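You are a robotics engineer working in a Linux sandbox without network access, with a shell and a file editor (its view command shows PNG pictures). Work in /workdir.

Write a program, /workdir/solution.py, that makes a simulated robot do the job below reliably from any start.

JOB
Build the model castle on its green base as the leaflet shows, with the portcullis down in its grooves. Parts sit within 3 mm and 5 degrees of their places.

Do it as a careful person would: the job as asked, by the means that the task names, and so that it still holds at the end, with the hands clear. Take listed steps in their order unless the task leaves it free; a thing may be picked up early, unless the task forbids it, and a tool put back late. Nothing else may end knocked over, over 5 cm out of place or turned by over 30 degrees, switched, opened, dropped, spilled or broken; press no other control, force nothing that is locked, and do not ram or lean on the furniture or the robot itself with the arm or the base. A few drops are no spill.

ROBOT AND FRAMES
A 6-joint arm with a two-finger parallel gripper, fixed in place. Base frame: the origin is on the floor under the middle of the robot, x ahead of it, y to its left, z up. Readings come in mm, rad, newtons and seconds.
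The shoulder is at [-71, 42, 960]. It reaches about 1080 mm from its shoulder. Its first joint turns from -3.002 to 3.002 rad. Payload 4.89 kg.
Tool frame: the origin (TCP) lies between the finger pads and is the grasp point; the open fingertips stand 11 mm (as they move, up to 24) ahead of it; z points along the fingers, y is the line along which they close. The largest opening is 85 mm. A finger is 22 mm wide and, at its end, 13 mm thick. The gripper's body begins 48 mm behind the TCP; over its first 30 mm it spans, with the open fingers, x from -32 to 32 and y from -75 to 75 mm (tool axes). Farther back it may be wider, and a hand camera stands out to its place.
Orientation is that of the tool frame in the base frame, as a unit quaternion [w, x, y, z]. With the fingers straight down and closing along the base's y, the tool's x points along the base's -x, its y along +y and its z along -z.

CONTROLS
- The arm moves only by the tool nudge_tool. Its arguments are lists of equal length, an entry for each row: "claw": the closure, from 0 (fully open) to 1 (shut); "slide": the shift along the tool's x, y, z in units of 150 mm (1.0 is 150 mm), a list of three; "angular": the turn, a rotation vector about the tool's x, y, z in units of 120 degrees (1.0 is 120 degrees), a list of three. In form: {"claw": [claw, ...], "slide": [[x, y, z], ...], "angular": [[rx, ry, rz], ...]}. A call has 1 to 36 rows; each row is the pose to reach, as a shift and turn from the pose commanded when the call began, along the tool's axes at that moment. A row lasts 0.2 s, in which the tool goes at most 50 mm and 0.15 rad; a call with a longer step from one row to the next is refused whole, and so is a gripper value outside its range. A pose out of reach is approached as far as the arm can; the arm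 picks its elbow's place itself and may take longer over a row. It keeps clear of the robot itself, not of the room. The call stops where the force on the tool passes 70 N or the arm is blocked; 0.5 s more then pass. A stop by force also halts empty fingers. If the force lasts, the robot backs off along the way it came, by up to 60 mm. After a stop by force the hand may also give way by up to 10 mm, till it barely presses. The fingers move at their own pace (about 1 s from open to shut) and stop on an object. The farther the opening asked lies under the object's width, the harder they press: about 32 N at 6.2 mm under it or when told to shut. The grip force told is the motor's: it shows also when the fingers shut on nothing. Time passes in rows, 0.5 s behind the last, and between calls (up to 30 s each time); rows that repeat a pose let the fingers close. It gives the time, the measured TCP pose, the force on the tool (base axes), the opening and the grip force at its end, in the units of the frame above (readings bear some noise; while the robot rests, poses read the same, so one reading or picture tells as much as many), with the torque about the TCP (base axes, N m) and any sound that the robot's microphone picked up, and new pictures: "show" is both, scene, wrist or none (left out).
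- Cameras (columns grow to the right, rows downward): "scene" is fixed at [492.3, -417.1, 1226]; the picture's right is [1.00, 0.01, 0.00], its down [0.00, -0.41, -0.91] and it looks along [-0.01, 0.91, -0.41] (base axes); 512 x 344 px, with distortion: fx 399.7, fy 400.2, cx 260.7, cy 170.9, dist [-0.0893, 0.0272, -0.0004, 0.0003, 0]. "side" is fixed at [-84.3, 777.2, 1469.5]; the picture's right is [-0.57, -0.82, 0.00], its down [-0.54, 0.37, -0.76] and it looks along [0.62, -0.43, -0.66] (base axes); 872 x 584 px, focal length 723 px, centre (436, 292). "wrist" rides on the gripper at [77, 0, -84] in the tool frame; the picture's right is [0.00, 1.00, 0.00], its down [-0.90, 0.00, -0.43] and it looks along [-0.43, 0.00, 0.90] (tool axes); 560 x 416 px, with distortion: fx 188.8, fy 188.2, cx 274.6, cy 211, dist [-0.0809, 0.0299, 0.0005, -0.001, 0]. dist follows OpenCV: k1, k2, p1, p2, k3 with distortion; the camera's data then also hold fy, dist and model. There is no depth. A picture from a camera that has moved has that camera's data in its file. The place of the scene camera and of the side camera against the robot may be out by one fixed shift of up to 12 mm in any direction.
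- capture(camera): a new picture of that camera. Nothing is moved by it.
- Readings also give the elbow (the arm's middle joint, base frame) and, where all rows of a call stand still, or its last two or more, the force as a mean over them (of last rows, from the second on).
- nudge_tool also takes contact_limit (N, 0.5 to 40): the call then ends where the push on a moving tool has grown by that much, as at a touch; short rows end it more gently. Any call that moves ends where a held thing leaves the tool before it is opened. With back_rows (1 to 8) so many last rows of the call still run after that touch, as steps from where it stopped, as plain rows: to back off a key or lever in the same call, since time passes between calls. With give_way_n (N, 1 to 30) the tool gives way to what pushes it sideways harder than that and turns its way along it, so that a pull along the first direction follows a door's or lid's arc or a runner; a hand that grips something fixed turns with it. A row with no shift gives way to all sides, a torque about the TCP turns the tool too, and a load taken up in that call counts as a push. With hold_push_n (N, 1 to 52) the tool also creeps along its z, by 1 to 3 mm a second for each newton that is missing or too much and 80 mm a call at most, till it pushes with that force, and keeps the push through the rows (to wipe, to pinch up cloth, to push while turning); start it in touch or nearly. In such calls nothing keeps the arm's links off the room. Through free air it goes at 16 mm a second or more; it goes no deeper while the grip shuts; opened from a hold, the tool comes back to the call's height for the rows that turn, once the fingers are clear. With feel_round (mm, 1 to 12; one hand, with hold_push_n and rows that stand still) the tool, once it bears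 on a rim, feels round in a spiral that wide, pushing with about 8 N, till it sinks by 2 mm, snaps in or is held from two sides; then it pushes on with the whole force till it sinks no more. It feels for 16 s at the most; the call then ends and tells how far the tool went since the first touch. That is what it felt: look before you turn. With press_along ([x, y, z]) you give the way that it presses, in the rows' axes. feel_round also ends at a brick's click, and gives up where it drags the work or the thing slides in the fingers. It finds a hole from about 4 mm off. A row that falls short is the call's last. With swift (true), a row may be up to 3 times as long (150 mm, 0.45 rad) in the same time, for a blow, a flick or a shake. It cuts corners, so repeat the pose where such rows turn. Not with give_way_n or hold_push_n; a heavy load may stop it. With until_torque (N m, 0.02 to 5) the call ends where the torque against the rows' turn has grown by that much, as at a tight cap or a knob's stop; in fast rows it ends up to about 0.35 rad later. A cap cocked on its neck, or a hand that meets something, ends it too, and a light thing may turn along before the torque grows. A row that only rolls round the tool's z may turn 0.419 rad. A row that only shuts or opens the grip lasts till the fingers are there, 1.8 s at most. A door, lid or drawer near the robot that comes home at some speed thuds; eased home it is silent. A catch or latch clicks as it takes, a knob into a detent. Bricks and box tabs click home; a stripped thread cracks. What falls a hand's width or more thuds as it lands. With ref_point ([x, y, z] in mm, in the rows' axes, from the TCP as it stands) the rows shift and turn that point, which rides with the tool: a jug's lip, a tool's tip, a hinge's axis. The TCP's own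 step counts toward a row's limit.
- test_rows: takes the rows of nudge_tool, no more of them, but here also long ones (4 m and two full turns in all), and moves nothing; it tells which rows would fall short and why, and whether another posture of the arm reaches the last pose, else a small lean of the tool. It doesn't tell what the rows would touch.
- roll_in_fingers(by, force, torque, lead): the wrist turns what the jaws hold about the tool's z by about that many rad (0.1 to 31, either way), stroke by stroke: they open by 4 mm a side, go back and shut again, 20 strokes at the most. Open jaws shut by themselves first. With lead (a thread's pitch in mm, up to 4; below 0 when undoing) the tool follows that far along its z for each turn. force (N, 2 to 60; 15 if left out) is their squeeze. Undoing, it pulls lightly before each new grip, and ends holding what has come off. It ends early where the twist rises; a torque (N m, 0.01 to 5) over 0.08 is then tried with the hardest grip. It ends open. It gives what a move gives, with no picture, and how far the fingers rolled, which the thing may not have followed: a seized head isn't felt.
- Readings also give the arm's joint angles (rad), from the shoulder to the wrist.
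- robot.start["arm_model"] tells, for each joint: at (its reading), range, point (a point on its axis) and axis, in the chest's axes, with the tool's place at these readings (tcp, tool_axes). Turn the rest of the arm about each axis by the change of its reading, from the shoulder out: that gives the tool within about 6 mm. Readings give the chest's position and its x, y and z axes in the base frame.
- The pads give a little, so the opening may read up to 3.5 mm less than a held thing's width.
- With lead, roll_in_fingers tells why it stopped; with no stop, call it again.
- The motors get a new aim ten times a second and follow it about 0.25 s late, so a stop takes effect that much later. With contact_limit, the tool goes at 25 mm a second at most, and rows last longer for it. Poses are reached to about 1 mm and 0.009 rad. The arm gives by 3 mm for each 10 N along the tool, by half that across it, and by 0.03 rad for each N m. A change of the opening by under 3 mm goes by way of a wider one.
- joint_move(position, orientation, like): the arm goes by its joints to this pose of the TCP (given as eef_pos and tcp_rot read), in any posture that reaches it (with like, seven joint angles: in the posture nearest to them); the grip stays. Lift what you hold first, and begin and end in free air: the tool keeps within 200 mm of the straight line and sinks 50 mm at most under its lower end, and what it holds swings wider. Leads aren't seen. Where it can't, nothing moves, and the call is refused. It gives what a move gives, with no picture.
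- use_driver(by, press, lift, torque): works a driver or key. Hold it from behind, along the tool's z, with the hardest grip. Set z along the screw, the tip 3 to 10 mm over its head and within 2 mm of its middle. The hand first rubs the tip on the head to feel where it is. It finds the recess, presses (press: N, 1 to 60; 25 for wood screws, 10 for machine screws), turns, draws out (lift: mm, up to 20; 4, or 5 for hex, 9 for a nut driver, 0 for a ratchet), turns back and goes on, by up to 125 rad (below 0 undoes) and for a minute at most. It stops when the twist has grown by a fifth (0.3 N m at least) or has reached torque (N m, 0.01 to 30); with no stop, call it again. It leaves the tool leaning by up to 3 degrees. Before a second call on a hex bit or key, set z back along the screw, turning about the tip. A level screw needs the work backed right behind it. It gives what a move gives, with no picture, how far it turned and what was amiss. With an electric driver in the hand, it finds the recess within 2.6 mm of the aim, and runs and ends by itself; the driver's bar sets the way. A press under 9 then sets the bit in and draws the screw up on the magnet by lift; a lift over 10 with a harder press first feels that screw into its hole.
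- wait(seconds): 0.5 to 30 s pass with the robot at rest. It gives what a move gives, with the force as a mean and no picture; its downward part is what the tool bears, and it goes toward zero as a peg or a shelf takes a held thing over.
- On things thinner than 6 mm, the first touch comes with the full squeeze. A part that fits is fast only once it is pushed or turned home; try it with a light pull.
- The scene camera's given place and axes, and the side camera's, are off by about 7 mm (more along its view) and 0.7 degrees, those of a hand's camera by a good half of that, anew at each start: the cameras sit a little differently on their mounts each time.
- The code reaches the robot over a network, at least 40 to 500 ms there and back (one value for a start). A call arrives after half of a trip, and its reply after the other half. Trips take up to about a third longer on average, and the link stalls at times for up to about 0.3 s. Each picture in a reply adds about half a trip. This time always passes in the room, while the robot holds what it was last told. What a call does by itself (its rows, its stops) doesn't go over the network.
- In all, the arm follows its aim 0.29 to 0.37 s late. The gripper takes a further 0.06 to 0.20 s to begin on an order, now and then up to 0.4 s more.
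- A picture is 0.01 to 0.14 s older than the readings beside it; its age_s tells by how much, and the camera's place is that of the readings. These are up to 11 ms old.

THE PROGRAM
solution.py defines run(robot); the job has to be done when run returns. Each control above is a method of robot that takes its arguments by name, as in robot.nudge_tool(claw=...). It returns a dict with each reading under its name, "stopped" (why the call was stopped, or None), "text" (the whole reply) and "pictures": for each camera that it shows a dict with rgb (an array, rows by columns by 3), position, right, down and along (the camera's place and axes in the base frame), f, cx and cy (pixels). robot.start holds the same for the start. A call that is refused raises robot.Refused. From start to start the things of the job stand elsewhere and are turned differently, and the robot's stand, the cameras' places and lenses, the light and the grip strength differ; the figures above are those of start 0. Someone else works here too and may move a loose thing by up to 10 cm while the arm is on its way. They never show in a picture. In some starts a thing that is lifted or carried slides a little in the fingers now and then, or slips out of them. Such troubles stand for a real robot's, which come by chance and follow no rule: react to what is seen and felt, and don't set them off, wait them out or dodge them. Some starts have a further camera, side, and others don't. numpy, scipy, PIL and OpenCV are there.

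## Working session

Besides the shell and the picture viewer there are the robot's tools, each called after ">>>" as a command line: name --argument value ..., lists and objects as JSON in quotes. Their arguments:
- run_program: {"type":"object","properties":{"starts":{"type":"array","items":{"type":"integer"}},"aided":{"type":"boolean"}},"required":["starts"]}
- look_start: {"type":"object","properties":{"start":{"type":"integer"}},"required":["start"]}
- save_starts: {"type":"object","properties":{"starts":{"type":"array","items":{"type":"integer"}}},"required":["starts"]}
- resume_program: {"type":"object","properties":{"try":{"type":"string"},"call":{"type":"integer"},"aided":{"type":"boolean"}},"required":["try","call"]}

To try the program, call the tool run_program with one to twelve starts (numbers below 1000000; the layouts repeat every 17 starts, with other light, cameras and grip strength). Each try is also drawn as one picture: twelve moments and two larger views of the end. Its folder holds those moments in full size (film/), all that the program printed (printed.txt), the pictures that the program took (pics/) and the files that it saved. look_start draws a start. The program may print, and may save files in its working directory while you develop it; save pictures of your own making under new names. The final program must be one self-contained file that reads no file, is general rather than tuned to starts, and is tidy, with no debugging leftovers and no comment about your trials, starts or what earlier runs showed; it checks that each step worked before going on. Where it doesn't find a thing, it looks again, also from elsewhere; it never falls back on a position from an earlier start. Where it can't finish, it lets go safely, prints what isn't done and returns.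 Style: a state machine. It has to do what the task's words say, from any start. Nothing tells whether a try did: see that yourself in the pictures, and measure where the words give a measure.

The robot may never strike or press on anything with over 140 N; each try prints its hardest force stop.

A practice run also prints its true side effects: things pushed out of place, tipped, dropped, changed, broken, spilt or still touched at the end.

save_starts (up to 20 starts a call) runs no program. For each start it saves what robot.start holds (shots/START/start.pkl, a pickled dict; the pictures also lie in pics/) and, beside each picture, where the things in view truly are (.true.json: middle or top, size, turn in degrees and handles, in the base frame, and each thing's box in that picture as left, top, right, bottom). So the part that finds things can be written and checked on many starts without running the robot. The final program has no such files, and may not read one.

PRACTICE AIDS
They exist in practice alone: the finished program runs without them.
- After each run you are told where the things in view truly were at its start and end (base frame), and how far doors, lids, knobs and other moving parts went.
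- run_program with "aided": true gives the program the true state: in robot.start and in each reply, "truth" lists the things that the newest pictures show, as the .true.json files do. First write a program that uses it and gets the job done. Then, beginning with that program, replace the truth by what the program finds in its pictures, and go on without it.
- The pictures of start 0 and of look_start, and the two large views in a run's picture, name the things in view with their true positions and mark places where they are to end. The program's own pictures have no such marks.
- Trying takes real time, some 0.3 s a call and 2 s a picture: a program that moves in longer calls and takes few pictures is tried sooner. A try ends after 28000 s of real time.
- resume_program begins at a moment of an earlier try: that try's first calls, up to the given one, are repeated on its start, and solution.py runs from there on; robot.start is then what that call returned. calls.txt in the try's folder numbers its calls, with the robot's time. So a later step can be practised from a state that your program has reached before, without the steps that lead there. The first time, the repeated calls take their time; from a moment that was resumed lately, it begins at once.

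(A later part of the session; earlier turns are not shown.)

```bash
cd /workdir/dev; ls -la . src; wc -l src/*; cat build.py
```

```text
.:
total 440
drwxr-xr-x 3 agent agent  4096 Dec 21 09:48 .
drwxr-xr-x 8 agent agent  4096 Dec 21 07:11 ..
-rw-r--r-- 1 agent agent   517 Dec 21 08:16 build.py
-rw-r--r-- 1 agent agent   440 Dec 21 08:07 c_009_18.pkl
-rw-r--r-- 1 agent agent   440 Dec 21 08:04 c_009_19.pkl
-rw-r--r-- 1 agent agent   440 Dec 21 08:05 c_009_23.pkl
-rw-r--r-- 1 agent agent   440 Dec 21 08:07 c_009_24.pkl
-rw-r--r-- 1 agent agent   440 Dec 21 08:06 c_009_25.pkl
-rw-r--r-- 1 agent agent   440 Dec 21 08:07 c_009_29.pkl
-rw-r--r-- 1 agent agent   440 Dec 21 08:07 c_009_31.pkl
-rw-r--r-- 1 agent agent   440 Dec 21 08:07 c_009_32.pkl
-rw-r--r-- 1 agent agent  2225 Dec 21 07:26 cal0.py
-rw-r--r-- 1 agent agent  1886 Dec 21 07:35 cal1.py
-rw-r--r-- 1 agent agent 13386 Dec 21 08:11 cand_18.pkl
-rw-r--r-- 1 agent agent 13386 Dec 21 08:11 cand_19.pkl
-rw-r--r-- 1 agent agent 13386 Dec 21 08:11 cand_23.pkl
-rw-r--r-- 1 agent agent 13386 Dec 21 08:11 cand_24.pkl
-rw-r--r-- 1 agent agent 13386 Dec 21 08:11 cand_25.pkl
-rw-r--r-- 1 agent agent 13386 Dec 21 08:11 cand_29.pkl
-rw-r--r-- 1 agent agent 13386 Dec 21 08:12 cand_31.pkl
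-rw-r--r-- 1 agent agent 13386 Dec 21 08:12 cand_32.pkl
-rw-r--r-- 1 agent agent  1301 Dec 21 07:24 crops.py
-rw-r--r-- 1 agent agent  1845 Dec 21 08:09 dbg.py
-rw-r--r-- 1 agent agent  2458 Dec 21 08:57 dev_log.py
-rw-r--r-- 1 agent agent   759 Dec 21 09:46 dips.py
-rw-r--r-- 1 agent agent  1396 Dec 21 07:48 e1.py
-rw-r--r-- 1 agent agent  1262 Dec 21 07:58 e2.py
-rw-r--r-- 1 agent agent   524 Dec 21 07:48 e_head.py
-rw-r--r-- 1 agent agent   451 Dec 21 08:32 ed.py
-rw-r--r-- 1 agent agent  2534 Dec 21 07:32 exp2_common.py
-rw-r--r-- 1 agent agent  1572 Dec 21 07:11 exp_common.py
-rw-r--r-- 1 agent agent  1455 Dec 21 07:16 leaf.py
-rw-r--r-- 1 agent agent  1663 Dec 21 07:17 leafcmp.py
-rw-r--r-- 1 agent agent 84634 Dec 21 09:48 lib.py
-rw-r--r-- 1 agent agent  2085 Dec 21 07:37 meas.py
-rw-r--r-- 1 agent agent  1607 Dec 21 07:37 meas2.py
-rw-r--r-- 1 agent agent  1348 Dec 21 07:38 meas3.py
-rw-r--r-- 1 agent agent  2637 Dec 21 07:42 poses5.pkl
-rw-r--r-- 1 agent agent   849 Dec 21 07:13 rect.py
-rw-r--r-- 1 agent agent  2015 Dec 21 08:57 rp.py
-rw-r--r-- 1 agent agent   676 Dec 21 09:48 seats.py
-rw-r--r-- 1 agent agent   445 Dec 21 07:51 shw.py
-rw-r--r-- 1 agent agent  1530 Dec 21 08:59 sm.py
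drwxr-xr-x 2 agent agent  4096 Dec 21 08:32 src
-rw-r--r-- 1 agent agent  1200 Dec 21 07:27 t1.py
-rw-r--r-- 1 agent agent   857 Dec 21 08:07 t10.py
-rw-r--r-- 1 agent agent  1669 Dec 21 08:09 t11.py
-rw-r--r-- 1 agent agent  1358 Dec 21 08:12 t12.py
-rw-r--r-- 1 agent agent   959 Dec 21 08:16 t13.py
-rw-r--r-- 1 agent agent  1090 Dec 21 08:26 t14.py
-rw-r--r-- 1 agent agent  1650 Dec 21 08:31 t15.py
-rw-r--r-- 1 agent agent  1039 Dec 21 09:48 t16.py
-rw-r--r-- 1 agent agent   820 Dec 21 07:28 t2.py
-rw-r--r-- 1 agent agent  1449 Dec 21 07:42 t3.py
-rw-r--r-- 1 agent agent  1958 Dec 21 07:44 t4.py
-rw-r--r-- 1 agent agent  1983 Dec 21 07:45 t4b.py
-rw-r--r-- 1 agent agent   728 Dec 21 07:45 t5.py
-rw-r--r-- 1 agent agent  1218 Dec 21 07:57 t6.py
-rw-r--r-- 1 agent agent   909 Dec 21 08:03 t7.py
-rw-r--r-- 1 agent agent   404 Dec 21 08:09 t8.py
-rw-r--r-- 1 agent agent   735 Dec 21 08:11 t9.py
-rw-r--r-- 1 agent agent   714 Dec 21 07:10 util.py
-rw-r--r-- 1 agent agent   184 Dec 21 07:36 x5.npy
-rw-r--r-- 1 agent agent   184 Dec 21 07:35 x6_0.npy
-rw-r--r-- 1 agent agent   184 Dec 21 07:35 x6_2.npy
-rw-r--r-- 1 agent agent   184 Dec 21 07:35 x6_6.npy

src:
total 112
drwxr-xr-x 2 agent agent  4096 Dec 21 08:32 .
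drwxr-xr-x 3 agent agent  4096 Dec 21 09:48 ..
-rw-r--r-- 1 agent agent  2156 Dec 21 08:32 00_head.py
-rw-r--r-- 1 agent agent  7547 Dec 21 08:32 10_shapes.py
-rw-r--r-- 1 agent agent  4965 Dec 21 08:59 20_kit.py
-rw-r--r-- 1 agent agent  7443 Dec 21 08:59 30_view.py
-rw-r--r-- 1 agent agent  4665 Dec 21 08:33 35_chart.py
-rw-r--r-- 1 agent agent  5809 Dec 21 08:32 40_arm.py
-rw-r--r-- 1 agent agent  4790 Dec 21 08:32 45_hand.py
-rw-r--r-- 1 agent agent  4080 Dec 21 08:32 50_base.py
-rw-r--r-- 1 agent agent  9168 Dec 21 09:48 55_find.py
-rw-r--r-- 1 agent agent  5247 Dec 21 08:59 60_scene.py
-rw-r--r-- 1 agent agent  6767 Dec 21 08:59 65_plan.py
-rw-r--r-- 1 agent agent 19538 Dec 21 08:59 70_job.py
   83 src/00_head.py
  142 src/10_shapes.py
   91 src/20_kit.py
  155 src/30_view.py
   87 src/35_chart.py
  128 src/40_arm.py
   85 src/45_hand.py
   71 src/50_base.py
  154 src/55_find.py
   99 src/60_scene.py
  141 src/65_plan.py
  352 src/70_job.py
 1588 total
import glob,sys,re
src=''.join(open(f).read() for f in sorted(glob.glob('/workdir/dev/src/*.py')))
lg=open('/workdir/dev/dev_log.py').read()
open('/workdir/dev/lib.py','w').write(src+'\n'+lg)
if sys.argv[1:]==['final']:
    out=''.join(l for l in src.splitlines(True) if not re.match(r'\s*log\(',l))
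    open('/workdir/solution.py','w').write(out.rstrip()+'\n')
elif len(sys.argv)>1:
    extra=''.join(open(f).read() for f in sys.argv[1:] if f!='-')
    open('/workdir/solution.py','w').write(src+'\n'+lg+'\n'+extra)
```

```bash
cd /workdir/dev; cat src/00_head* src/10_shapes* src/20_kit*
```

```text
"""Builds the model castle on its green base, step by step as the leaflet shows.

The hand camera is calibrated on the base, every part is found by fitting its 3D model to the
edges in several pictures, and a state machine then fetches, seats and checks the parts in turn.
Lengths are in mm, angles in rad, forces in N; poses are 4 x 4 matrices in the robot's base frame.
"""
import math
from collections import Counter
from dataclasses import dataclass
from enum import Enum
from functools import lru_cache
from itertools import product
from operator import attrgetter

import cv2
import numpy as np
from scipy.fft import fft2, ifft2, next_fast_len
from scipy.spatial.transform import Rotation

UP, LEVEL = np.array([0.0, 0.0, 1.0]), np.array([1.0, 1.0, 0.0])
DEG = math.pi / 180


# ---------------------------------------------------------------- geometry

def unit(v):
    return v / np.maximum(np.linalg.norm(v, axis=-1, keepdims=True), 1e-9)


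def wrap(angle, period=2 * math.pi):
    return (angle + period / 2) % period - period / 2


def rotation(vector):
    return Rotation.from_rotvec(vector).as_matrix()


def rotation_vector(matrix):
    return Rotation.from_matrix(matrix).as_rotvec()


def pose(position=(0, 0, 0), axes=np.eye(3)):
    result = np.eye(4)
    result[:3, :3], result[:3, 3] = axes, position
    return result


def upright(x, y, z, yaw=0.0):
    return pose((x, y, z), rotation(UP * yaw))


def inverse(p):
    return pose(-p[:3, :3].T @ p[:3, 3], p[:3, :3].T)


def apply(p, points):
    return np.asarray(points, float) @ p[:3, :3].T + p[:3, 3]


def shifted(p, shift):
    return pose(p[:3, 3] + shift, p[:3, :3])


def turned(p, vector, about):
    """The pose p after a turn by a rotation vector about a point."""
    turn = rotation(vector)
    return pose(turn @ (p[:3, 3] - about) + about, turn @ p[:3, :3])


def heading(p):
    return math.atan2(p[1, 0], p[0, 0])


def tilt(p):
    """The angle between the z axis of p and the upward vertical."""
    return math.acos(np.clip(p[2, 2], -1, 1))


def gap(p, q):
    """The level distance between two poses."""
    return float(np.linalg.norm(p[:2, 3] - q[:2, 3]))


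# ---------------------------------------------------------------- solid models

class Solid:
    """A convex prism or frustum, given by its lower and upper outline (counter-clockwise)."""

    def __init__(self, lower, upper, side, cap, is_round=False):
        self.lower, self.upper, self.side, self.cap, self.is_round = lower, upper, side, cap, is_round
        normals = unit(np.cross(np.roll(lower, -1, 0) - lower, upper - lower))
        offsets = np.r_[(normals * lower).sum(1), upper[0, 2], -lower[0, 2]]
        self.planes = np.c_[np.vstack([normals, UP, -UP]), -offsets]
        self.corners = np.vstack([lower, upper])
        self.is_detail = np.ptp(self.corners, axis=0).max() < 16


def box(length, width, z0, z1, x=0.0, y=0.0, yaw=0.0, taper=0.0, side="stone", cap="pale"):
    def outline(z, inset):
        signs = np.array([[-1, -1, 0], [1, -1, 0], [1, 1, 0], [-1, 1, 0]])
        return apply(upright(x, y, z, yaw), signs * [length / 2 - inset, width / 2 - inset, 0])
    return Solid(outline(z0, 0), outline(z1, taper), side, cap)


def drum(r0, r1, z0, z1, x=0.0, y=0.0, side="stone", cap="pale"):
    count = 24 if r0 > 9 else 12
    angles = np.arange(count) * 2 * math.pi / count
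    ring = np.c_[np.cos(angles), np.sin(angles), np.zeros(count)] * (1 + 3.3 / count ** 2)
    return Solid(ring * r0 + [x, y, z0], ring * r1 + [x, y, z1], side, cap, is_round=True)


def plane_table(solids):
    """The solids' planes, grouped into arrays (solids, planes, 4) by their number."""
    counts = sorted({len(s.planes) for s in solids})
    return [np.array([s.planes for s in solids if len(s.planes) == n], np.float32) for n in counts]


def clearance(table, points):
    """How far each point lies outside the solids (negative inside; a lower bound near corners)."""
    points = np.c_[points, np.ones(len(points))].astype(np.float32).T
    return np.min([(group @ points).max(1).min(0) for group in table], axis=0)


def hidden(table, points, eye):
    """Whether the solids block the line of sight from each point to the eye."""
    start = np.c_[points, np.ones(len(points))].astype(np.float32).T
    blocked = np.zeros(len(points), bool)
    for group in table:
        near = group @ start + 0.12
        far = (group @ np.r_[eye, 1].astype(np.float32))[..., None] + 0.12
        cut = near / np.where(np.abs(near - far) < 1e-6, 1e-6, near - far)
        enter = np.where(near > 0, np.where(far > 0, 2, cut), 0).max(1)
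        leave = np.where(far > 0, cut, 1).min(1)
        blocked |= (enter < leave).any(0)
    return blocked


def along_line(a, b, spacing):
    """Evenly spaced points between a and b, their direction, and the length each stands for."""
    length = np.linalg.norm(b - a)
    count = max(1, round(length / spacing))
    points = a + np.outer((np.arange(count) + 0.5) / count, b - a)
    return points, np.tile(unit(b - a), (count, 1)), np.full(count, length / count)


class Shape:
    """A rigid thing made of solids; its origin is the middle of its foot.

    turn is the smallest turn about z that leaves it as it was (0 for a round thing), and lines
    are painted edges.
    """

    def __init__(self, name, solids, turn=math.pi, lines=(), spacing=2.0):
        self.name, self.solids, self.turn, self.spacing = name, solids, turn, spacing
        self.table = plane_table(solids)
        self.hull = plane_table([s for s in solids if not s.is_detail] or solids)
        self.corners = np.vstack([s.corners for s in solids])
        self.height = self.corners[:, 2].max()
        self.radius = np.linalg.norm(self.corners[:, :2], axis=1).max()
        self.middle = UP * self.height / 2
        self.reach = np.linalg.norm(self.corners - self.middle, axis=1).max()
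        self.creases = self._creases(lines)
        self.skin, self.skin_normal, self.skin_material = self._skin()

    def _creases(self, lines):
        """Points, directions and weights along the edges where the surface really bends."""
        pieces = []
        for s in self.solids:
            ends = [(ring[i - 1], ring[i]) for ring in (s.lower, s.upper) for i in range(len(ring))]
            ends += [] if s.is_round else list(zip(s.lower, s.upper))
            for a, b in ends:
                points, ways, lengths = along_line(a, b, self.spacing)
                pieces.append((points, ways, lengths * (0.5 if s.is_detail else 1.0)))
        points, ways, weights = map(np.concatenate, zip(*pieces))
        first = unit(np.cross(ways, [0.31, 0.57, 0.76]))
        second = np.cross(ways, first)
        inside = np.mean([clearance(self.table, points + 0.35 * (first * math.cos(a) + second * math.sin(a))) < 0
                          for a in np.arange(16) * math.pi / 8], axis=0)
        bends = (np.abs(inside - 0.5) > 0.1) & (inside < 0.9)
        pieces = [(points[bends], ways[bends], weights[bends])]
        pieces += [along_line(np.array(a, float), np.array(b, float), self.spacing) for a, b in lines]
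        return tuple(map(np.concatenate, zip(*pieces)))

    def _skin(self):
        """Points spread over the outer surface, with their normals and materials."""
        pieces, step = [], 2 * self.spacing
        for s in self.solids:
            for i in range(len(s.lower)):
                for low, high in zip(*(self._across(ring[i - 1], ring[i], s.lower, i) for ring in (s.lower, s.upper))):
                    pieces.append((along_line(low, high, step)[0], s.planes[(i - 1) % len(s.lower), :3], s.side))
            for ring, normal, material in ((s.upper, UP, s.cap), (s.lower, -UP, s.side)):
                low, high = ring.min(0), ring.max(0)
                grid = np.array([(x, y, low[2]) for x in along_line(low, high * [1, 0, 0] + low * [0, 1, 1], step)[0][:, 0]
                                 for y in along_line(low, high * [0, 1, 0] + low * [1, 0, 1], step)[0][:, 1]])
                pieces.append((grid[clearance([s.planes[None]], grid) < 0.01], normal, material))
        points = np.vstack([p for p, _, _ in pieces])
        normals = np.vstack([np.tile(n, (len(p), 1)) for p, n, _ in pieces])
        materials = np.concatenate([np.full(len(p), m, "U8") for p, _, m in pieces])
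        outer = clearance(self.table, points + 0.2 * normals) > 0
        return points[outer], normals[outer], materials[outer]

    def _across(self, a, b, lower, i):
        count = max(1, round(np.linalg.norm(lower[i] - lower[i - 1]) / (2 * self.spacing)))
        return a + np.outer((np.arange(count) + 0.5) / count, b - a)

    def edges(self, eye):
        """The edges seen from an eye (in the shape's frame), with the outlines of round solids."""
        pieces = [self.creases]
        for s in self.solids:
            if not s.is_round or s.is_detail:
                continue
            low, high = s.lower.mean(0), s.upper.mean(0)
            r0, r1 = (np.linalg.norm(ring[0] - ring.mean(0)) * 0.9943 for ring in (s.lower, s.upper))
            off = eye - low
            cosine = (r0 + (r1 - r0) * off[2] / (high - low)[2]) / max(np.linalg.norm(off[:2]), 1e-6)
            if abs(cosine) < 1:
                for sign in (-1, 1):
                    angle = math.atan2(off[1], off[0]) + sign * math.acos(cosine)
                    out = np.array([math.cos(angle), math.sin(angle), 0])
                    pieces.append(along_line(low + r0 * out, high + r1 * out, self.spacing))
        points, ways, weights = map(np.concatenate, zip(*pieces))
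        seen = ~hidden(self.table, points + 0.3 * unit(eye - points), eye)
        return points[seen], ways[seen], weights[seen]


# ---------------------------------------------------------------- the kit

def merlons(xs, ys, z, yaw=0.0):
    return [box(7, 3, z, z + 6, x, y, yaw) for x in xs for y in ys]


def round_peg(z, x=0.0, y=0.0):
    return drum(7, 6, z, z + 7, x, y, side="pale")


def flat_peg(length, width, z, x=0.0, y=0.0, yaw=0.0):
    return box(length, width, z, z + 7, x, y, yaw, taper=0.8, side="pale")


def wall(name, length, count):
    return Shape(name, [box(length, 14, 0, 36)] + merlons(np.linspace(-1, 1, count) * (length / 2 - 4), (-5.5, 5.5), 36))


PLATE = 18.0  # height of the base's plate
YARD = [(-16, -89), (-16, -60), (-85, -60), (-85, 60), (85, 60), (85, -60), (16, -60), (16, -89)]
BASE = Shape("base", [box(230, 180, 0, PLATE, side="dark", cap="lawn"), flat_peg(12, 12, PLATE, 0, 4),
                      flat_peg(17, 7, PLATE, 0, 60)]
             + [round_peg(PLATE, x, y) for x in (-85, 85) for y in (-60, 60)]
             + [flat_peg(17, 7, PLATE, x, -60) for x in (-41.5, 41.5)]
             + [flat_peg(7, 17, PLATE, x, 0) for x in (-85, 85)],
             turn=2 * math.pi, spacing=2.5,
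             lines=[((*a, PLATE), (*b, PLATE)) for a, b in zip(YARD, YARD[1:])])
KEEP = Shape("keep", [box(42, 42, 0, 70, cap="slate"), flat_peg(12, 12, 70)], turn=math.pi / 2)
TALL_DRUM = Shape("tall drum", [drum(20, 20, 0, 50), round_peg(50)], turn=0)
SHORT_DRUM = Shape("short drum", [drum(20, 20, 0, 22), drum(20.6, 20.6, 22, 26.5, side="red", cap="red"),
                                  drum(19.6, 19.6, 26.5, 28, side="pale"), round_peg(28)], turn=0)
LONG_WALL = wall("long wall", 128, 11)
SHORT_WALL = wall("short wall", 78, 6)
PIER = Shape("gate pier", [box(44, 18, 0, 48, 2, cap="slate"), flat_peg(8, 8, 48, -10)]
             + [box(4, 6, 0, 48, -22, y, side="pale") for y in (-6, 6)] + merlons((8.5, 20.5), (-7.5, 7.5), 48),
             turn=2 * math.pi)
PORTCULLIS = Shape("portcullis", [box(38, 4, 0, 47, side="dark", cap="dark")])
HOLDER_FLOOR = 3.0
HOLDER = Shape("portcullis holder", [box(50, 13, 0, 13, 0, y, side="wood", cap="wood") for y in (-9.5, 9.5)])
PORTCULLIS_IN_HOLDER = Shape("portcullis in its holder",
                             [box(38, 4, HOLDER_FLOOR, HOLDER_FLOOR + 47, side="dark", cap="dark")] + HOLDER.solids)
LINTEL = Shape("lintel", [box(80, 24, 0, 20)] + merlons(np.linspace(-36, 36, 7), (-10.5, 10.5), 20))
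BATTLEMENT = Shape("battlement", [drum(22, 22.5, 0, 11, cap="stone"), drum(19.5, 19.5, 11, 11.5, side="brown", cap="brown")]
                   + [box(3, 8.5, 11, 19, 20.3 * math.cos(a), 20.3 * math.sin(a), a) for a in np.arange(8) * math.pi / 4],
                   turn=math.pi / 4)
CONE = Shape("cone roof", [drum(19.5, 21, 0, 9, side="dark", cap="red"), drum(22, 0.5, 9, 43, side="red", cap="red")], turn=0)
ROOF = Shape("keep roof", [box(48, 48, 0, 13), drum(4, 3, 13, 20, side="pale")]
             + merlons((-20.5, -6.8, 6.8, 20.5), (-22.5, 22.5), 13) + merlons((-22.5, 22.5), (-7, 7), 13, math.pi / 2),
             turn=math.pi / 2)
TURRET = Shape("turret", [drum(10.8, 10.8, 0, 24.5), drum(11.2, 0.5, 24.5, 43, side="blue", cap="blue"),
                          drum(1.2, 1.5, 43, 49, side="gold", cap="gold")], turn=0)
LEAFLET = Shape("leaflet", [Solid(np.array([(-422.0, 0, 0), (0, 0, 0), (0, 145, 0), (-422, 145, 0)]),
                                  np.array([(-422.0, 140, 263), (0, 140, 263), (0, 145, 263), (-422, 145, 263)]), "pale", "pale")],
                spacing=10)


@dataclass(eq=False)
class Slot:
    """A part's place on the base, or on the parts of other slots.

    The part sinks in by depth, and is kept aside from its neighbours by via till it is that low.
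    """
    shape: Shape
    seat: np.ndarray
    on: tuple = ()
    via: tuple = (0, 0, 0)
    depth: float = 7.0
    part: "Thing" = None


def castle_plan():
    """The places of all parts, in the leaflet's order; the gate faces the base's -y."""
    def at(x, y, z, yaw=0):
        return upright(x, y, PLATE + z, yaw * DEG)

    def atop(shape, slot, height):
        return Slot(shape, shifted(slot.seat, UP * height), on=(slot,))
    sides = (-1, 1)
    keep = Slot(KEEP, at(0, 4, 0))
    rear, front = ([Slot(TALL_DRUM, at(85 * side, y, 0)) for side in sides] for y in (60, -60))
    walls = [Slot(LONG_WALL, at(0, 60, 0), via=(0, 19, 0))]
    walls += [Slot(SHORT_WALL, at(85 * side, 0, 0, 90), via=(19 * side, 0, 0)) for side in sides]
    piers = tuple(Slot(PIER, at(40 * side, -60, 0, 90 - 90 * side), via=(-4 * side, 0, 0)) for side in sides)
    gate = [Slot(PORTCULLIS, at(0, -60, 0), on=piers, depth=48), Slot(LINTEL, at(0, -60, 48), on=piers)]
    battlements = [atop(BATTLEMENT, tower, 50) for tower in front]
    short_drums = [atop(SHORT_DRUM, tower, 50) for tower in rear]
    cones = [atop(CONE, short, 28) for short in short_drums]
    roof = atop(ROOF, keep, 70)
    return [keep, *rear, *front, *walls, *piers, *gate, *battlements, *short_drums, *cones, roof, atop(TURRET, roof, 13)]
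```

```bash
cd /workdir/dev; cat src/30_view* src/35_chart* src/40_arm* src/45_hand*
```

```text
# ---------------------------------------------------------------- pictures

def sample(image, pixels):
    """The image's values at pixels of any array shape (..., 2)."""
    flat = np.asarray(pixels, np.float32).reshape(-1, 2)
    rows = np.vstack([flat, np.zeros((-len(flat) % 256 or 256, 2), np.float32)]).reshape(-1, 256, 2)
    values = cv2.remap(image, rows, None, cv2.INTER_LINEAR, borderMode=cv2.BORDER_REPLICATE)
    return values.reshape(-1, *image.shape[2:])[:len(flat)].reshape(pixels.shape[:-1] + image.shape[2:])


def blur(image, sigma):
    return cv2.GaussianBlur(image, (0, 0), sigma)


class View:
    """A picture with its camera. Its tones are log brightness, red over green, and green over blue."""

    def __init__(self, picture):
        axes = Rotation.from_matrix(np.array([picture[k] for k in ("right", "down", "along")], float).T).as_matrix()
        self.pose, self.tool = pose(picture["position"], axes), None
        self.focal = np.array([picture["f"], picture.get("fy", picture["f"])])
        self.centre = np.array([picture["cx"], picture["cy"]])
        self.matrix = np.array([[self.focal[0], 0, self.centre[0]], [0, self.focal[1], self.centre[1]], [0, 0, 1]])
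        self.distortion = np.array(picture.get("dist", np.zeros(5)), float)
        red, green, blue = np.log(np.asarray(picture["rgb"], np.float32) + 12).transpose(2, 0, 1)
        self.tones = np.dstack([(red + green + blue) / 3, 2.5 * (red - green), 2 * (green - blue)])
        self.size = np.array(red.shape[::-1])
        self.clear = np.ones(red.shape, np.float32)  # 0 where the hand is in the way

    @property
    def eye(self):
        return self.pose[:3, 3]

    def project(self, points):
        local = (points - self.eye) @ self.pose[:3, :3]
        depth = np.maximum(local[..., 2], 1e-3)
        x, y = np.clip(local[..., 0] / depth, -4, 4), np.clip(local[..., 1] / depth, -4, 4)
        k1, k2, p1, p2, _ = self.distortion
        r2 = x * x + y * y
        scale = 1 + r2 * (k1 + k2 * r2)
        return np.stack([x * scale + 2 * p1 * x * y + p2 * (r2 + 2 * x * x),
                         y * scale + 2 * p2 * x * y + p1 * (r2 + 2 * y * y)], -1) * self.focal + self.centre

    def shows(self, pixels):
        """Whether the pixels are inside the picture and not behind the hand."""
        inside = ((pixels > 3) & (pixels < self.size - 4)).all(-1)
        return inside & (sample(self.clear, pixels) > 0.99)

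    def slopes(self, points):
        """The pixels of the points, and how they move for each mm along x, y and z: (n, 2), (n, 2, 3)."""
        pixels = self.project(points)
        return pixels, np.stack([self.project(points + 0.1 * axis) - pixels for axis in np.eye(3)], -1) * 10


# ---------------------------------------------------------------- fitting models to pictures

@dataclass(eq=False)
class Thing:
    """A shape at a pose."""
    shape: Shape
    pose: np.ndarray

    @property
    def middle(self):
        return apply(self.pose, self.shape.middle)

    @property
    def corners(self):
        return apply(self.pose, self.shape.corners)

    @property
    def skin(self):
        return apply(self.pose, self.shape.skin)


def in_sight(view, points, others):
    """Whether the view shows each point, past the hand and the other things."""
    seen = view.shows(view.project(points))
    if not seen.any():
        return seen
    middle = points[seen].mean(0)
    spread, way = np.linalg.norm(points[seen] - middle, axis=1).max(), unit(view.eye - middle)
    for other in others:
        off = other.middle - middle
        if np.linalg.norm(off - way * max(off @ way, 0)) < spread + other.shape.reach and seen.any():
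            back = inverse(other.pose)
            seen[seen] = ~hidden(other.shape.table, apply(back, points[seen]), apply(back, view.eye))
    return seen


OFFSETS = np.arange(-6, 6.01, 0.5)  # pixels across an edge at which its strength is taken


def edge_profiles(thing, view, others):
    """For each visible edge point: its place, its pixel's motion across the edge, its weight and profile."""
    points, ways, weights = thing.shape.edges(apply(inverse(thing.pose), view.eye))
    points, ways = apply(thing.pose, points), ways @ thing.pose[:3, :3].T
    seen = in_sight(view, points, others)
    points, ways, weights = points[seen], ways[seen], weights[seen]
    pixels, slopes = view.slopes(points)
    tangents = np.einsum("nij,nj->ni", slopes, ways)
    weights = weights * np.linalg.norm(tangents, axis=1)
    tangents = unit(tangents)
    normals = tangents[:, ::-1] * [1, -1]
    steps = np.arange(OFFSETS[0] - 1.5, OFFSETS[-1] + 1.51, 0.5)
    line = pixels[:, None] + normals[:, None] * steps[:, None]
    tones = sum(sample(view.tones, line + tangents[:, None] * k) for k in (-1.5, 0, 1.5)) / 3
    rise = (tones[:, 6:] - tones[:, :-6] + 2 * (tones[:, 5:-1] - tones[:, 1:-5]) + 2 * (tones[:, 4:-2] - tones[:, 2:-4])) / 5
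    return points, np.einsum("ni,nij->nj", normals, slopes), weights, (rise ** 2).sum(-1)


NARROW = (1.1, 0.9)  # widths (pixels) within which a fit from a well-known pose looks for edges
ON_TABLE = np.array([20, 20, 0, 0, 0, 0.3])  # freedom (mm, rad) along and about x, y, z of a standing thing


def fit(thing, views, others=(), freedom=ON_TABLE, frame=np.eye(3), widths=(2.5, 1.5, 0.9), riders=()):
    """Moves the thing till its edges lie on those in the views; returns how well they then agree (0 to 1).

    freedom gives the expected size of the shift along, and the turn about, the axes of frame.
    riders are things that move with it.
    """
    total, agreement, group = np.zeros(6), 0.0, [thing, *riders]
    for width in widths:
        parts = [edge_profiles(one, view, [o for o in [*group, *others] if o is not one]) for view in views for one in group]
        if sum(part[2].sum() for part in parts) < 25:
            return 0.0
        points, slopes, weights, strength = map(np.concatenate, zip(*parts))
        middle = thing.middle
        jacobian = np.c_[slopes @ frame, np.cross(points - middle, slopes) @ frame] * freedom
        evidence = (strength / (strength.mean(1, keepdims=True) + 0.04 ** 2)) ** 1.5
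        step = np.zeros(6)
        for _ in range(14):
            miss = OFFSETS - (jacobian @ step)[:, None]
            share = evidence * np.exp(-0.5 * (miss / width) ** 2)
            share /= share.sum(1, keepdims=True) + 2.5 * width
            trust = share.sum(1) * weights / 4
            pull = (share * miss).sum(1) * weights / 4
            step += 1.6 * np.linalg.solve((jacobian.T * trust) @ jacobian + np.eye(6), jacobian.T @ pull - total - step)
        total += step
        for one in group:
            one.pose = shifted(turned(one.pose, frame @ (step * freedom)[3:], middle), frame @ (step * freedom)[:3])
        agreement = float(trust.sum() * 4 / weights.sum())
    return agreement


def best_fit(thing, starts, views, others=(), **options):
    """Fits the thing from each starting pose and keeps the best; a narrow fit from the first wins a near tie."""
    trials = [Thing(thing.shape, start) for start in [starts[0], *starts]]
    others = [o for o in others if o is not thing]
    scores = [fit(trials[0], views, others, **{**options, "widths": NARROW})] + [fit(trial, views, others, **options) for trial in trials[1:]]
    best = int(np.argmax(scores)) if max(scores) > scores[0] + 0.015 else 0
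    thing.pose = trials[best].pose
    return scores[best]


# ---------------------------------------------------------------- charts of the table

class Chart:
    """A level grid over the table, laid out along the axes of a frame; pictures are mapped onto it."""

    def __init__(self, frame, low, high, step):
        self.step = step
        self.origin = frame @ upright(*low, 0)
        self.size = tuple(int((b - a) / step) + 1 for a, b in zip(low, high))

    def places(self, cells, height=0.0):
        cells = np.asarray(cells, float)
        return apply(self.origin, np.concatenate([cells * self.step, cells[..., :1] * 0 + np.expand_dims(height, -1)], -1))

    def cells(self, points):
        return apply(inverse(self.origin), points)[..., :2] / self.step

    def all_cells(self):
        return np.dstack(np.meshgrid(np.arange(self.size[0]), np.arange(self.size[1])))

    def flatten(self, view, image, height):
        """An image of the view mapped onto the level at this height, and where the view shows that level."""
        plane = inverse(view.pose) @ self.origin @ upright(0, 0, height)
        homography = plane[:3, [0, 1, 3]] * [self.step, self.step, 1]
        pixels = cv2.initUndistortRectifyMap(view.matrix, view.distortion, np.linalg.inv(homography), np.eye(3),
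                                             self.size, cv2.CV_32FC2)[0]
        shown = cv2.remap(view.clear, pixels, None, cv2.INTER_NEAREST)
        shown *= np.add.outer(np.arange(self.size[1]) * homography[2, 1], np.arange(self.size[0]) * homography[2, 0]) \
            > 20 - homography[2, 2]
        return cv2.remap(image, pixels, None, cv2.INTER_LINEAR, borderMode=cv2.BORDER_REPLICATE), shown


def relief(chart, things):
    """The height of the things over each cell of the chart."""
    heights = np.zeros(chart.size[::-1], np.float32)
    for thing in things:
        cells = chart.cells(thing.corners)
        (left, top), (right, bottom) = (np.clip(c, 0, chart.size).astype(int) for c in (cells.min(0), cells.max(0) + 2))
        x, y = np.meshgrid(np.arange(left, right) * chart.step, np.arange(top, bottom) * chart.step)
        for solid in thing.shape.solids if x.size else ():
            a, b, c, d = (solid.planes @ inverse(thing.pose) @ chart.origin).T[..., None, None]
            c = np.where(np.abs(c) < 1e-4, 1e-4, c)
            z = -(a * x + b * y + d) / c
            upper, lower = np.where(c > 0, z, 1e6).min(0), np.where(c < 0, z, -1e6).max(0)
            heights[top:bottom, left:right] = np.maximum(heights[top:bottom, left:right], np.where(upper >= lower, upper, 0))
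    return heights


def distance_to(mask, chart):
    """How far each cell of the chart is from the mask."""
    return np.minimum(cv2.distanceTransform(np.uint8(~mask), cv2.DIST_L2, 5), 500) * chart.step


def edge_plane(chart, views, height):
    """The edges on which the views agree at one height: a vector at twice the angle of each edge's normal."""
    total = np.zeros((*chart.size[::-1], 3), np.float32)
    for view in views:
        tones, shown = chart.flatten(view, view.tones, height)
        left, top, width, depth = cv2.boundingRect(shown.astype(np.uint8))
        if min(width, depth) < 8:
            continue
        crop = np.s_[top:top + depth, left:left + width]
        dx, dy = (cv2.Sobel(tones[crop], -1, *order, scale=1 / 8) for order in ((1, 0), (0, 1)))
        xx, yy, xy = (cv2.transform(a * b, np.ones((1, 3))) for a, b in ((dx, dx), (dy, dy), (dx, dy)))
        energy = xx + yy
        column, row = chart.cells(view.eye)
        aside = np.add.outer((np.arange(top, top + depth, dtype=np.float32) - np.float32(row)) ** 2,
                             (np.arange(left, left + width, dtype=np.float32) - np.float32(column)) ** 2)
        above = float(max(view.eye[2] - chart.origin[2, 3] - height, 30) / chart.step)
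        weight = shown[crop] / (1 + (aside / above ** 2) ** 2)
        scale = weight / (0.6 * energy + 0.6 * cv2.blur(energy, (7, 7)) + 0.022 ** 2)
        total[crop] += cv2.merge([(xx - yy) * scale, 2 * xy * scale, weight])
    return total[..., :2] / (total[..., 2:] + 0.5)


def filled_plane(chart, views, height):
    """How surely the level at this height is taken up: few of the views see bare table through it."""
    maps = [chart.flatten(view, view.free, height) for view in views]
    bare = sum(free * shown for free, shown in maps) / (sum(shown for _, shown in maps) + 0.5)
    return np.clip(1.25 - 2.5 * bare, 0, 1)


def carved_plane(chart, views, height):
    """Where the level at this height may be taken up: hardly any view sees bare table through it."""
    return sum(np.multiply(*chart.flatten(view, view.free, height)) for view in views) < 1.3


# ---------------------------------------------------------------- the arm

FIRST_AXIS = np.array([60.0, 0.0, 960.0])  # where the arm's first two axes meet
WRIST_TO_TCP, WRIST_LINK, WRIST_ASIDE = 242.0, 100.0, 133.3
MAX_STRETCH, MAX_ROLL, MAX_LEAN, JOINT_RADIUS = 805.0, 2.92, 40 * DEG, 62.0
FULL_OPENING = 85.0


def downward(position, yaw, lean=(0, 0, 0)):
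    """The tool's pose with its fingers down and its x axis along yaw, leaned by a rotation vector."""
    c, s = math.cos(yaw), math.sin(yaw)
    return pose(position, rotation(lean) @ np.array([[c, s, 0], [s, -c, 0], [0, 0, -1]]))


def yaw_and_lean(tool):
    axis = np.cross(-UP, tool[:3, 2])
    lean = unit(axis) * math.atan2(np.linalg.norm(axis), -tool[2, 2])
    ahead = rotation(-lean) @ tool[:3, 0]
    return math.atan2(ahead[1], ahead[0]), lean


def posture(tool):
    """The arm's stretch, the angles of its first and last joints, and its wrist's two bends."""
    wrist = tool[:3, 3] - WRIST_TO_TCP * tool[:3, 2] - FIRST_AXIS
    swing = math.atan2(wrist[1], wrist[0]) - math.asin(min(1.0, WRIST_ASIDE / math.hypot(*wrist[:2])))
    outward = np.array([math.cos(swing), math.sin(swing), 0])
    link = unit(np.cross(tool[:3, 2], np.cross(UP, outward)))
    bend = wrist - WRIST_LINK * link
    roll = math.atan2(link @ tool[:3, 1], -link @ tool[:3, 0])
    return math.hypot(bend @ outward, bend[2]), swing, roll, FIRST_AXIS + np.array([wrist, bend])


def reachable(tool):
    stretch, _, roll, _ = posture(tool)
    return 250 < stretch < MAX_STRETCH and abs(roll) < MAX_ROLL


def within_reach(tool):
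    """The pose, drawn in toward the robot till the arm reaches it."""
    while posture(tool)[0] > MAX_STRETCH - 5 and gap(tool, pose(FIRST_AXIS)) > 400:
        tool = shifted(tool, -4 * unit((tool[:3, 3] - FIRST_AXIS) * LEVEL))
    return tool


def between(start, end, stride=45.0):
    """Poses from start to end, a row apart; the hand turns the way that its last joint allows."""
    (yaw, lean), (end_yaw, end_lean) = yaw_and_lean(start), yaw_and_lean(end)
    (_, swing, roll, _), (_, end_swing, end_roll, _) = posture(start), posture(end)
    turn = (end_swing - end_roll) - (swing - roll)
    turn += wrap(end_yaw - yaw - turn)
    shift = end[:3, 3] - start[:3, 3]
    count = max(1, math.ceil(np.linalg.norm(shift) / stride), math.ceil(math.hypot(turn, *(end_lean - lean)) / 0.135))
    return [downward(start[:3, 3] + shift * t, yaw + turn * t, lean + (end_lean - lean) * t)
            for t in np.arange(1, count + 1) / count]


def angle_between(p, q):
    return float(np.linalg.norm(rotation_vector(p[:3, :3].T @ q[:3, :3])))


def corner(before, here, after):
    """How far a pose lies off the line between its neighbours."""
    return float(np.linalg.norm(np.cross(here[:3, 3] - before[:3, 3], unit(after[:3, 3] - before[:3, 3]))))


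def claw_for(opening):
    return float(np.clip(1 - opening / FULL_OPENING, 0, 1))


class Arm:
    """The arm and its gripper. Moves are reckoned from the measured pose, so errors don't add up."""

    def __init__(self, robot):
        self.robot, self.claw = robot, 0.0
        self.note(robot.start)

    def note(self, reply):
        w, x, y, z = reply["tcp_rot"]
        self.pose = pose(reply["eef_pos"], Rotation.from_quat([x, y, z, w]).as_matrix())
        self.force, self.opening, self.reply = np.array(reply["ft_force"]), reply["grip_width"], reply
        self.stopped = reply["stopped"]

    def send(self, poses, **options):
        """One call that takes the tool through these poses; turns finer than the readings are left out."""
        steps = [inverse(self.pose) @ p for p in poses]
        turns = np.array([rotation_vector(step[:3, :3]) for step in steps])
        turns *= np.abs(turns).max() > 0.22 * DEG
        self.note(self.robot.nudge_tool(claw=[self.claw] * len(steps), slide=[(s[:3, 3] / 150).tolist() for s in steps],
                                        angular=(turns / (120 * DEG)).tolist(), **{"show": "none", **options}))

    def move(self, *goals, stride=45.0, rest=0, **options):
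        """Goes through the goals in straight lines, and returns whether nothing stopped it."""
        fine, poses = [self.pose], [self.pose]
        for goal in goals:
            fine += between(fine[-1], goal, stride)
        for here, ahead in zip(fine[1:], fine[2:] + [None]):
            if ahead is None or len(between(poses[-1], ahead, stride)) > 1 or corner(poses[-1], here, ahead) > 2:
                poses.append(here)
        poses = poses[1:] + poses[-1:] * rest
        while poses:
            count = next((i for i, p in enumerate(poses) if i == 34 or angle_between(self.pose, p) > 2.8), len(poses))
            if count < len(poses) and len(poses) - count <= rest:
                count -= 2
            self.send(poses[:count], **{**options, **({"show": "none"} if count < len(poses) else {})})
            poses = poses[count:]
            if self.stopped:
                return False
        return True

    def miss(self, goal, point=(0, 0, 0)):
        """How far a point that rides with the tool still has to go."""
        return apply(goal, point) - apply(self.pose, point)

    def settle(self, goal, within=0.6, point=(0, 0, 0), tries=6, **options):
        """Creeps up on the goal, and returns whether nothing stopped it."""
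        for _ in range(tries):
            miss, askew = self.miss(goal, point), angle_between(goal, self.pose) > 0.5 * DEG
            if np.linalg.norm(miss * [1, 1, 0.5]) < within and not askew:
                break
            if not self.move(shifted(goal, -0.1 * miss) if askew else shifted(self.pose, 0.9 * miss), **options):
                return False
        return True

    def set_opening(self, width):
        self.claw = claw_for(width)
        self.send([self.pose] * 2)


# ---------------------------------------------------------------- the hand and its camera

MAT_COLOUR = (-0.16, -0.19)


def tip_ahead(opening):
    """How far the fingertips stand ahead of the TCP."""
    return math.sqrt(57.5 ** 2 - (opening / 2 - 5.7) ** 2) - 33


def hand_blocks(opening):
    """The hand as convex blocks, each a half width along the tool's x and a profile in its y and z."""
    face, tip = opening / 2, tip_ahead(opening)
    swing = 0.7 - math.asin((face - 5.7) / 57.5)
    y, z = 30.6 + 31.7 * math.cos(swing - 0.12), -83.5 + 31.7 * math.sin(swing - 0.12)
    finger = [(11, [(face, tip), (face + 13, tip), (face + 13, tip - 38), (face, tip - 38)]),
              (13.5, [(face + 5, tip - 22), (face + 14, tip - 22), (face + 31, tip - 46), (face + 31, tip - 57), (face + 2, tip - 50)]),
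              (19.5, [(face + 2, tip - 39), (face + 14, tip - 41), (20, -80), (6, -76)]),
              (11, [(face + 20, tip - 51), (face + 31, tip - 47), (y + 7, z + 4), (y + 7, z - 7), (30, -90)])]
    palm = [(32, [(-24, -56), (24, -56), (43, -80), (43, -150), (-43, -150), (-43, -80)])]
    return [(half, np.array(profile) * [side, 1]) for half, profile in finger for side in (1, -1)] \
        + [(half, np.array(profile, float)) for half, profile in palm]


@lru_cache
def hand_skin(opening):
    """Points over the hand, its camera and the arm's last link, in the tool's frame."""
    points = [(x, y, z) for x in (-64, -50, 50, 68, 85, 102) for y in (-18, 0, 18) for z in (-72, -95, -118)]
    points += [(50 * math.cos(a), 50 * math.sin(a), z) for a in np.arange(12) * math.pi / 6 for z in (-140, -175, -210)]
    for half, profile in hand_blocks(opening):
        rim = np.vstack([profile] + [along_line(a, b, 6)[0][:, :2] for a, b in
                                     zip(np.c_[profile, profile[:, 0] * 0], np.roll(np.c_[profile, profile[:, 0] * 0], 1, 0))])
        points += [(x, y, z) for x in np.linspace(-half, half, 5) for y, z in rim if z > -115]
    return np.array(points, float)


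def bareness(tones, colours):
    """How surely each pixel shows a bare surface: smooth, and of one of these colours."""
    tones = blur(tones, 1.1)
    miss = np.full(tones.shape[:2], 9, np.float32)
    for colour in colours:
        miss = np.minimum(miss, np.hypot(tones[..., 1] - colour[0], 0.7 * (tones[..., 2] - colour[1])))
    ripple = np.sqrt(blur((tones[..., 0] - blur(tones[..., 0], 1.5)) ** 2, 1.5))
    return np.clip((0.13 - miss) / 0.05, 0, 1) * np.clip((0.03 - ripple) / 0.018, 0, 1)


class Camera:
    """The hand camera. Its mount is known roughly at first, and exactly once it is calibrated."""

    def __init__(self, arm):
        self.arm, self.white, self.bare = arm, np.zeros(3, np.float32), []
        self.nominal = self.mount = inverse(arm.pose) @ View(arm.reply["pictures"]["wrist"]).pose

    def view(self, reply):
        """The hand camera's picture in a reply, with the hand masked out."""
        view = View(reply["pictures"]["wrist"])
        view.tool = pose(reply["eef_pos"], view.pose[:3, :3] @ self.nominal[:3, :3].T)
        view.pose = view.tool @ self.mount
        for half, profile in hand_blocks(reply["grip_width"]):
            profile = np.maximum(profile, [-99, -100])
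            rim = np.vstack([profile + (np.roll(profile, 1, 0) - profile) * t for t in (0, 0.33, 0.67)])
            pixels = view.project(apply(view.tool, [(x, y, z) for x in (-half, 0, half) for y, z in rim]))
            cv2.fillConvexPoly(view.clear, cv2.convexHull(np.clip(pixels, -2000, 2000).astype(np.int32)), 0)
        view.tones -= self.white
        view.free = bareness(view.tones, self.bare)
        margin = 17 if self.mount is self.nominal else 7
        view.clear = cv2.erode(view.clear, np.ones((margin, margin), np.uint8))
        return view

    def learn_colours(self, views, base):
        """Takes the base's pegs as white, and the colour round the base as the table's."""
        def colour(points):
            pixels = [view.project(apply(base.pose, points)) for view in views]
            return np.median(np.vstack([sample(v.tones, p)[v.shows(p)] for v, p in zip(views, pixels)]), axis=0)
        white = colour([(x + d, y, PLATE + 7) for x in (-85, 85) for y in (-60, 60) for d in (-2, 0, 2)])
        table = colour([(x, y, 0) for x in range(-200, 201, 8) for y in range(-90, 180, 8) if abs(x) > 140 or y > 115])
        self.white, self.bare = self.white + white, [(table - white)[1:], MAT_COLOUR]

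    def look(self, *goals, **options):
        """Moves through the goals (or stays), and takes a picture at rest."""
        if not self.arm.move(*(goals or [self.arm.pose]), rest=2, show="wrist", **options):
            self.arm.move(self.arm.pose, rest=1, show="wrist")
        return self.view(self.arm.reply)
```

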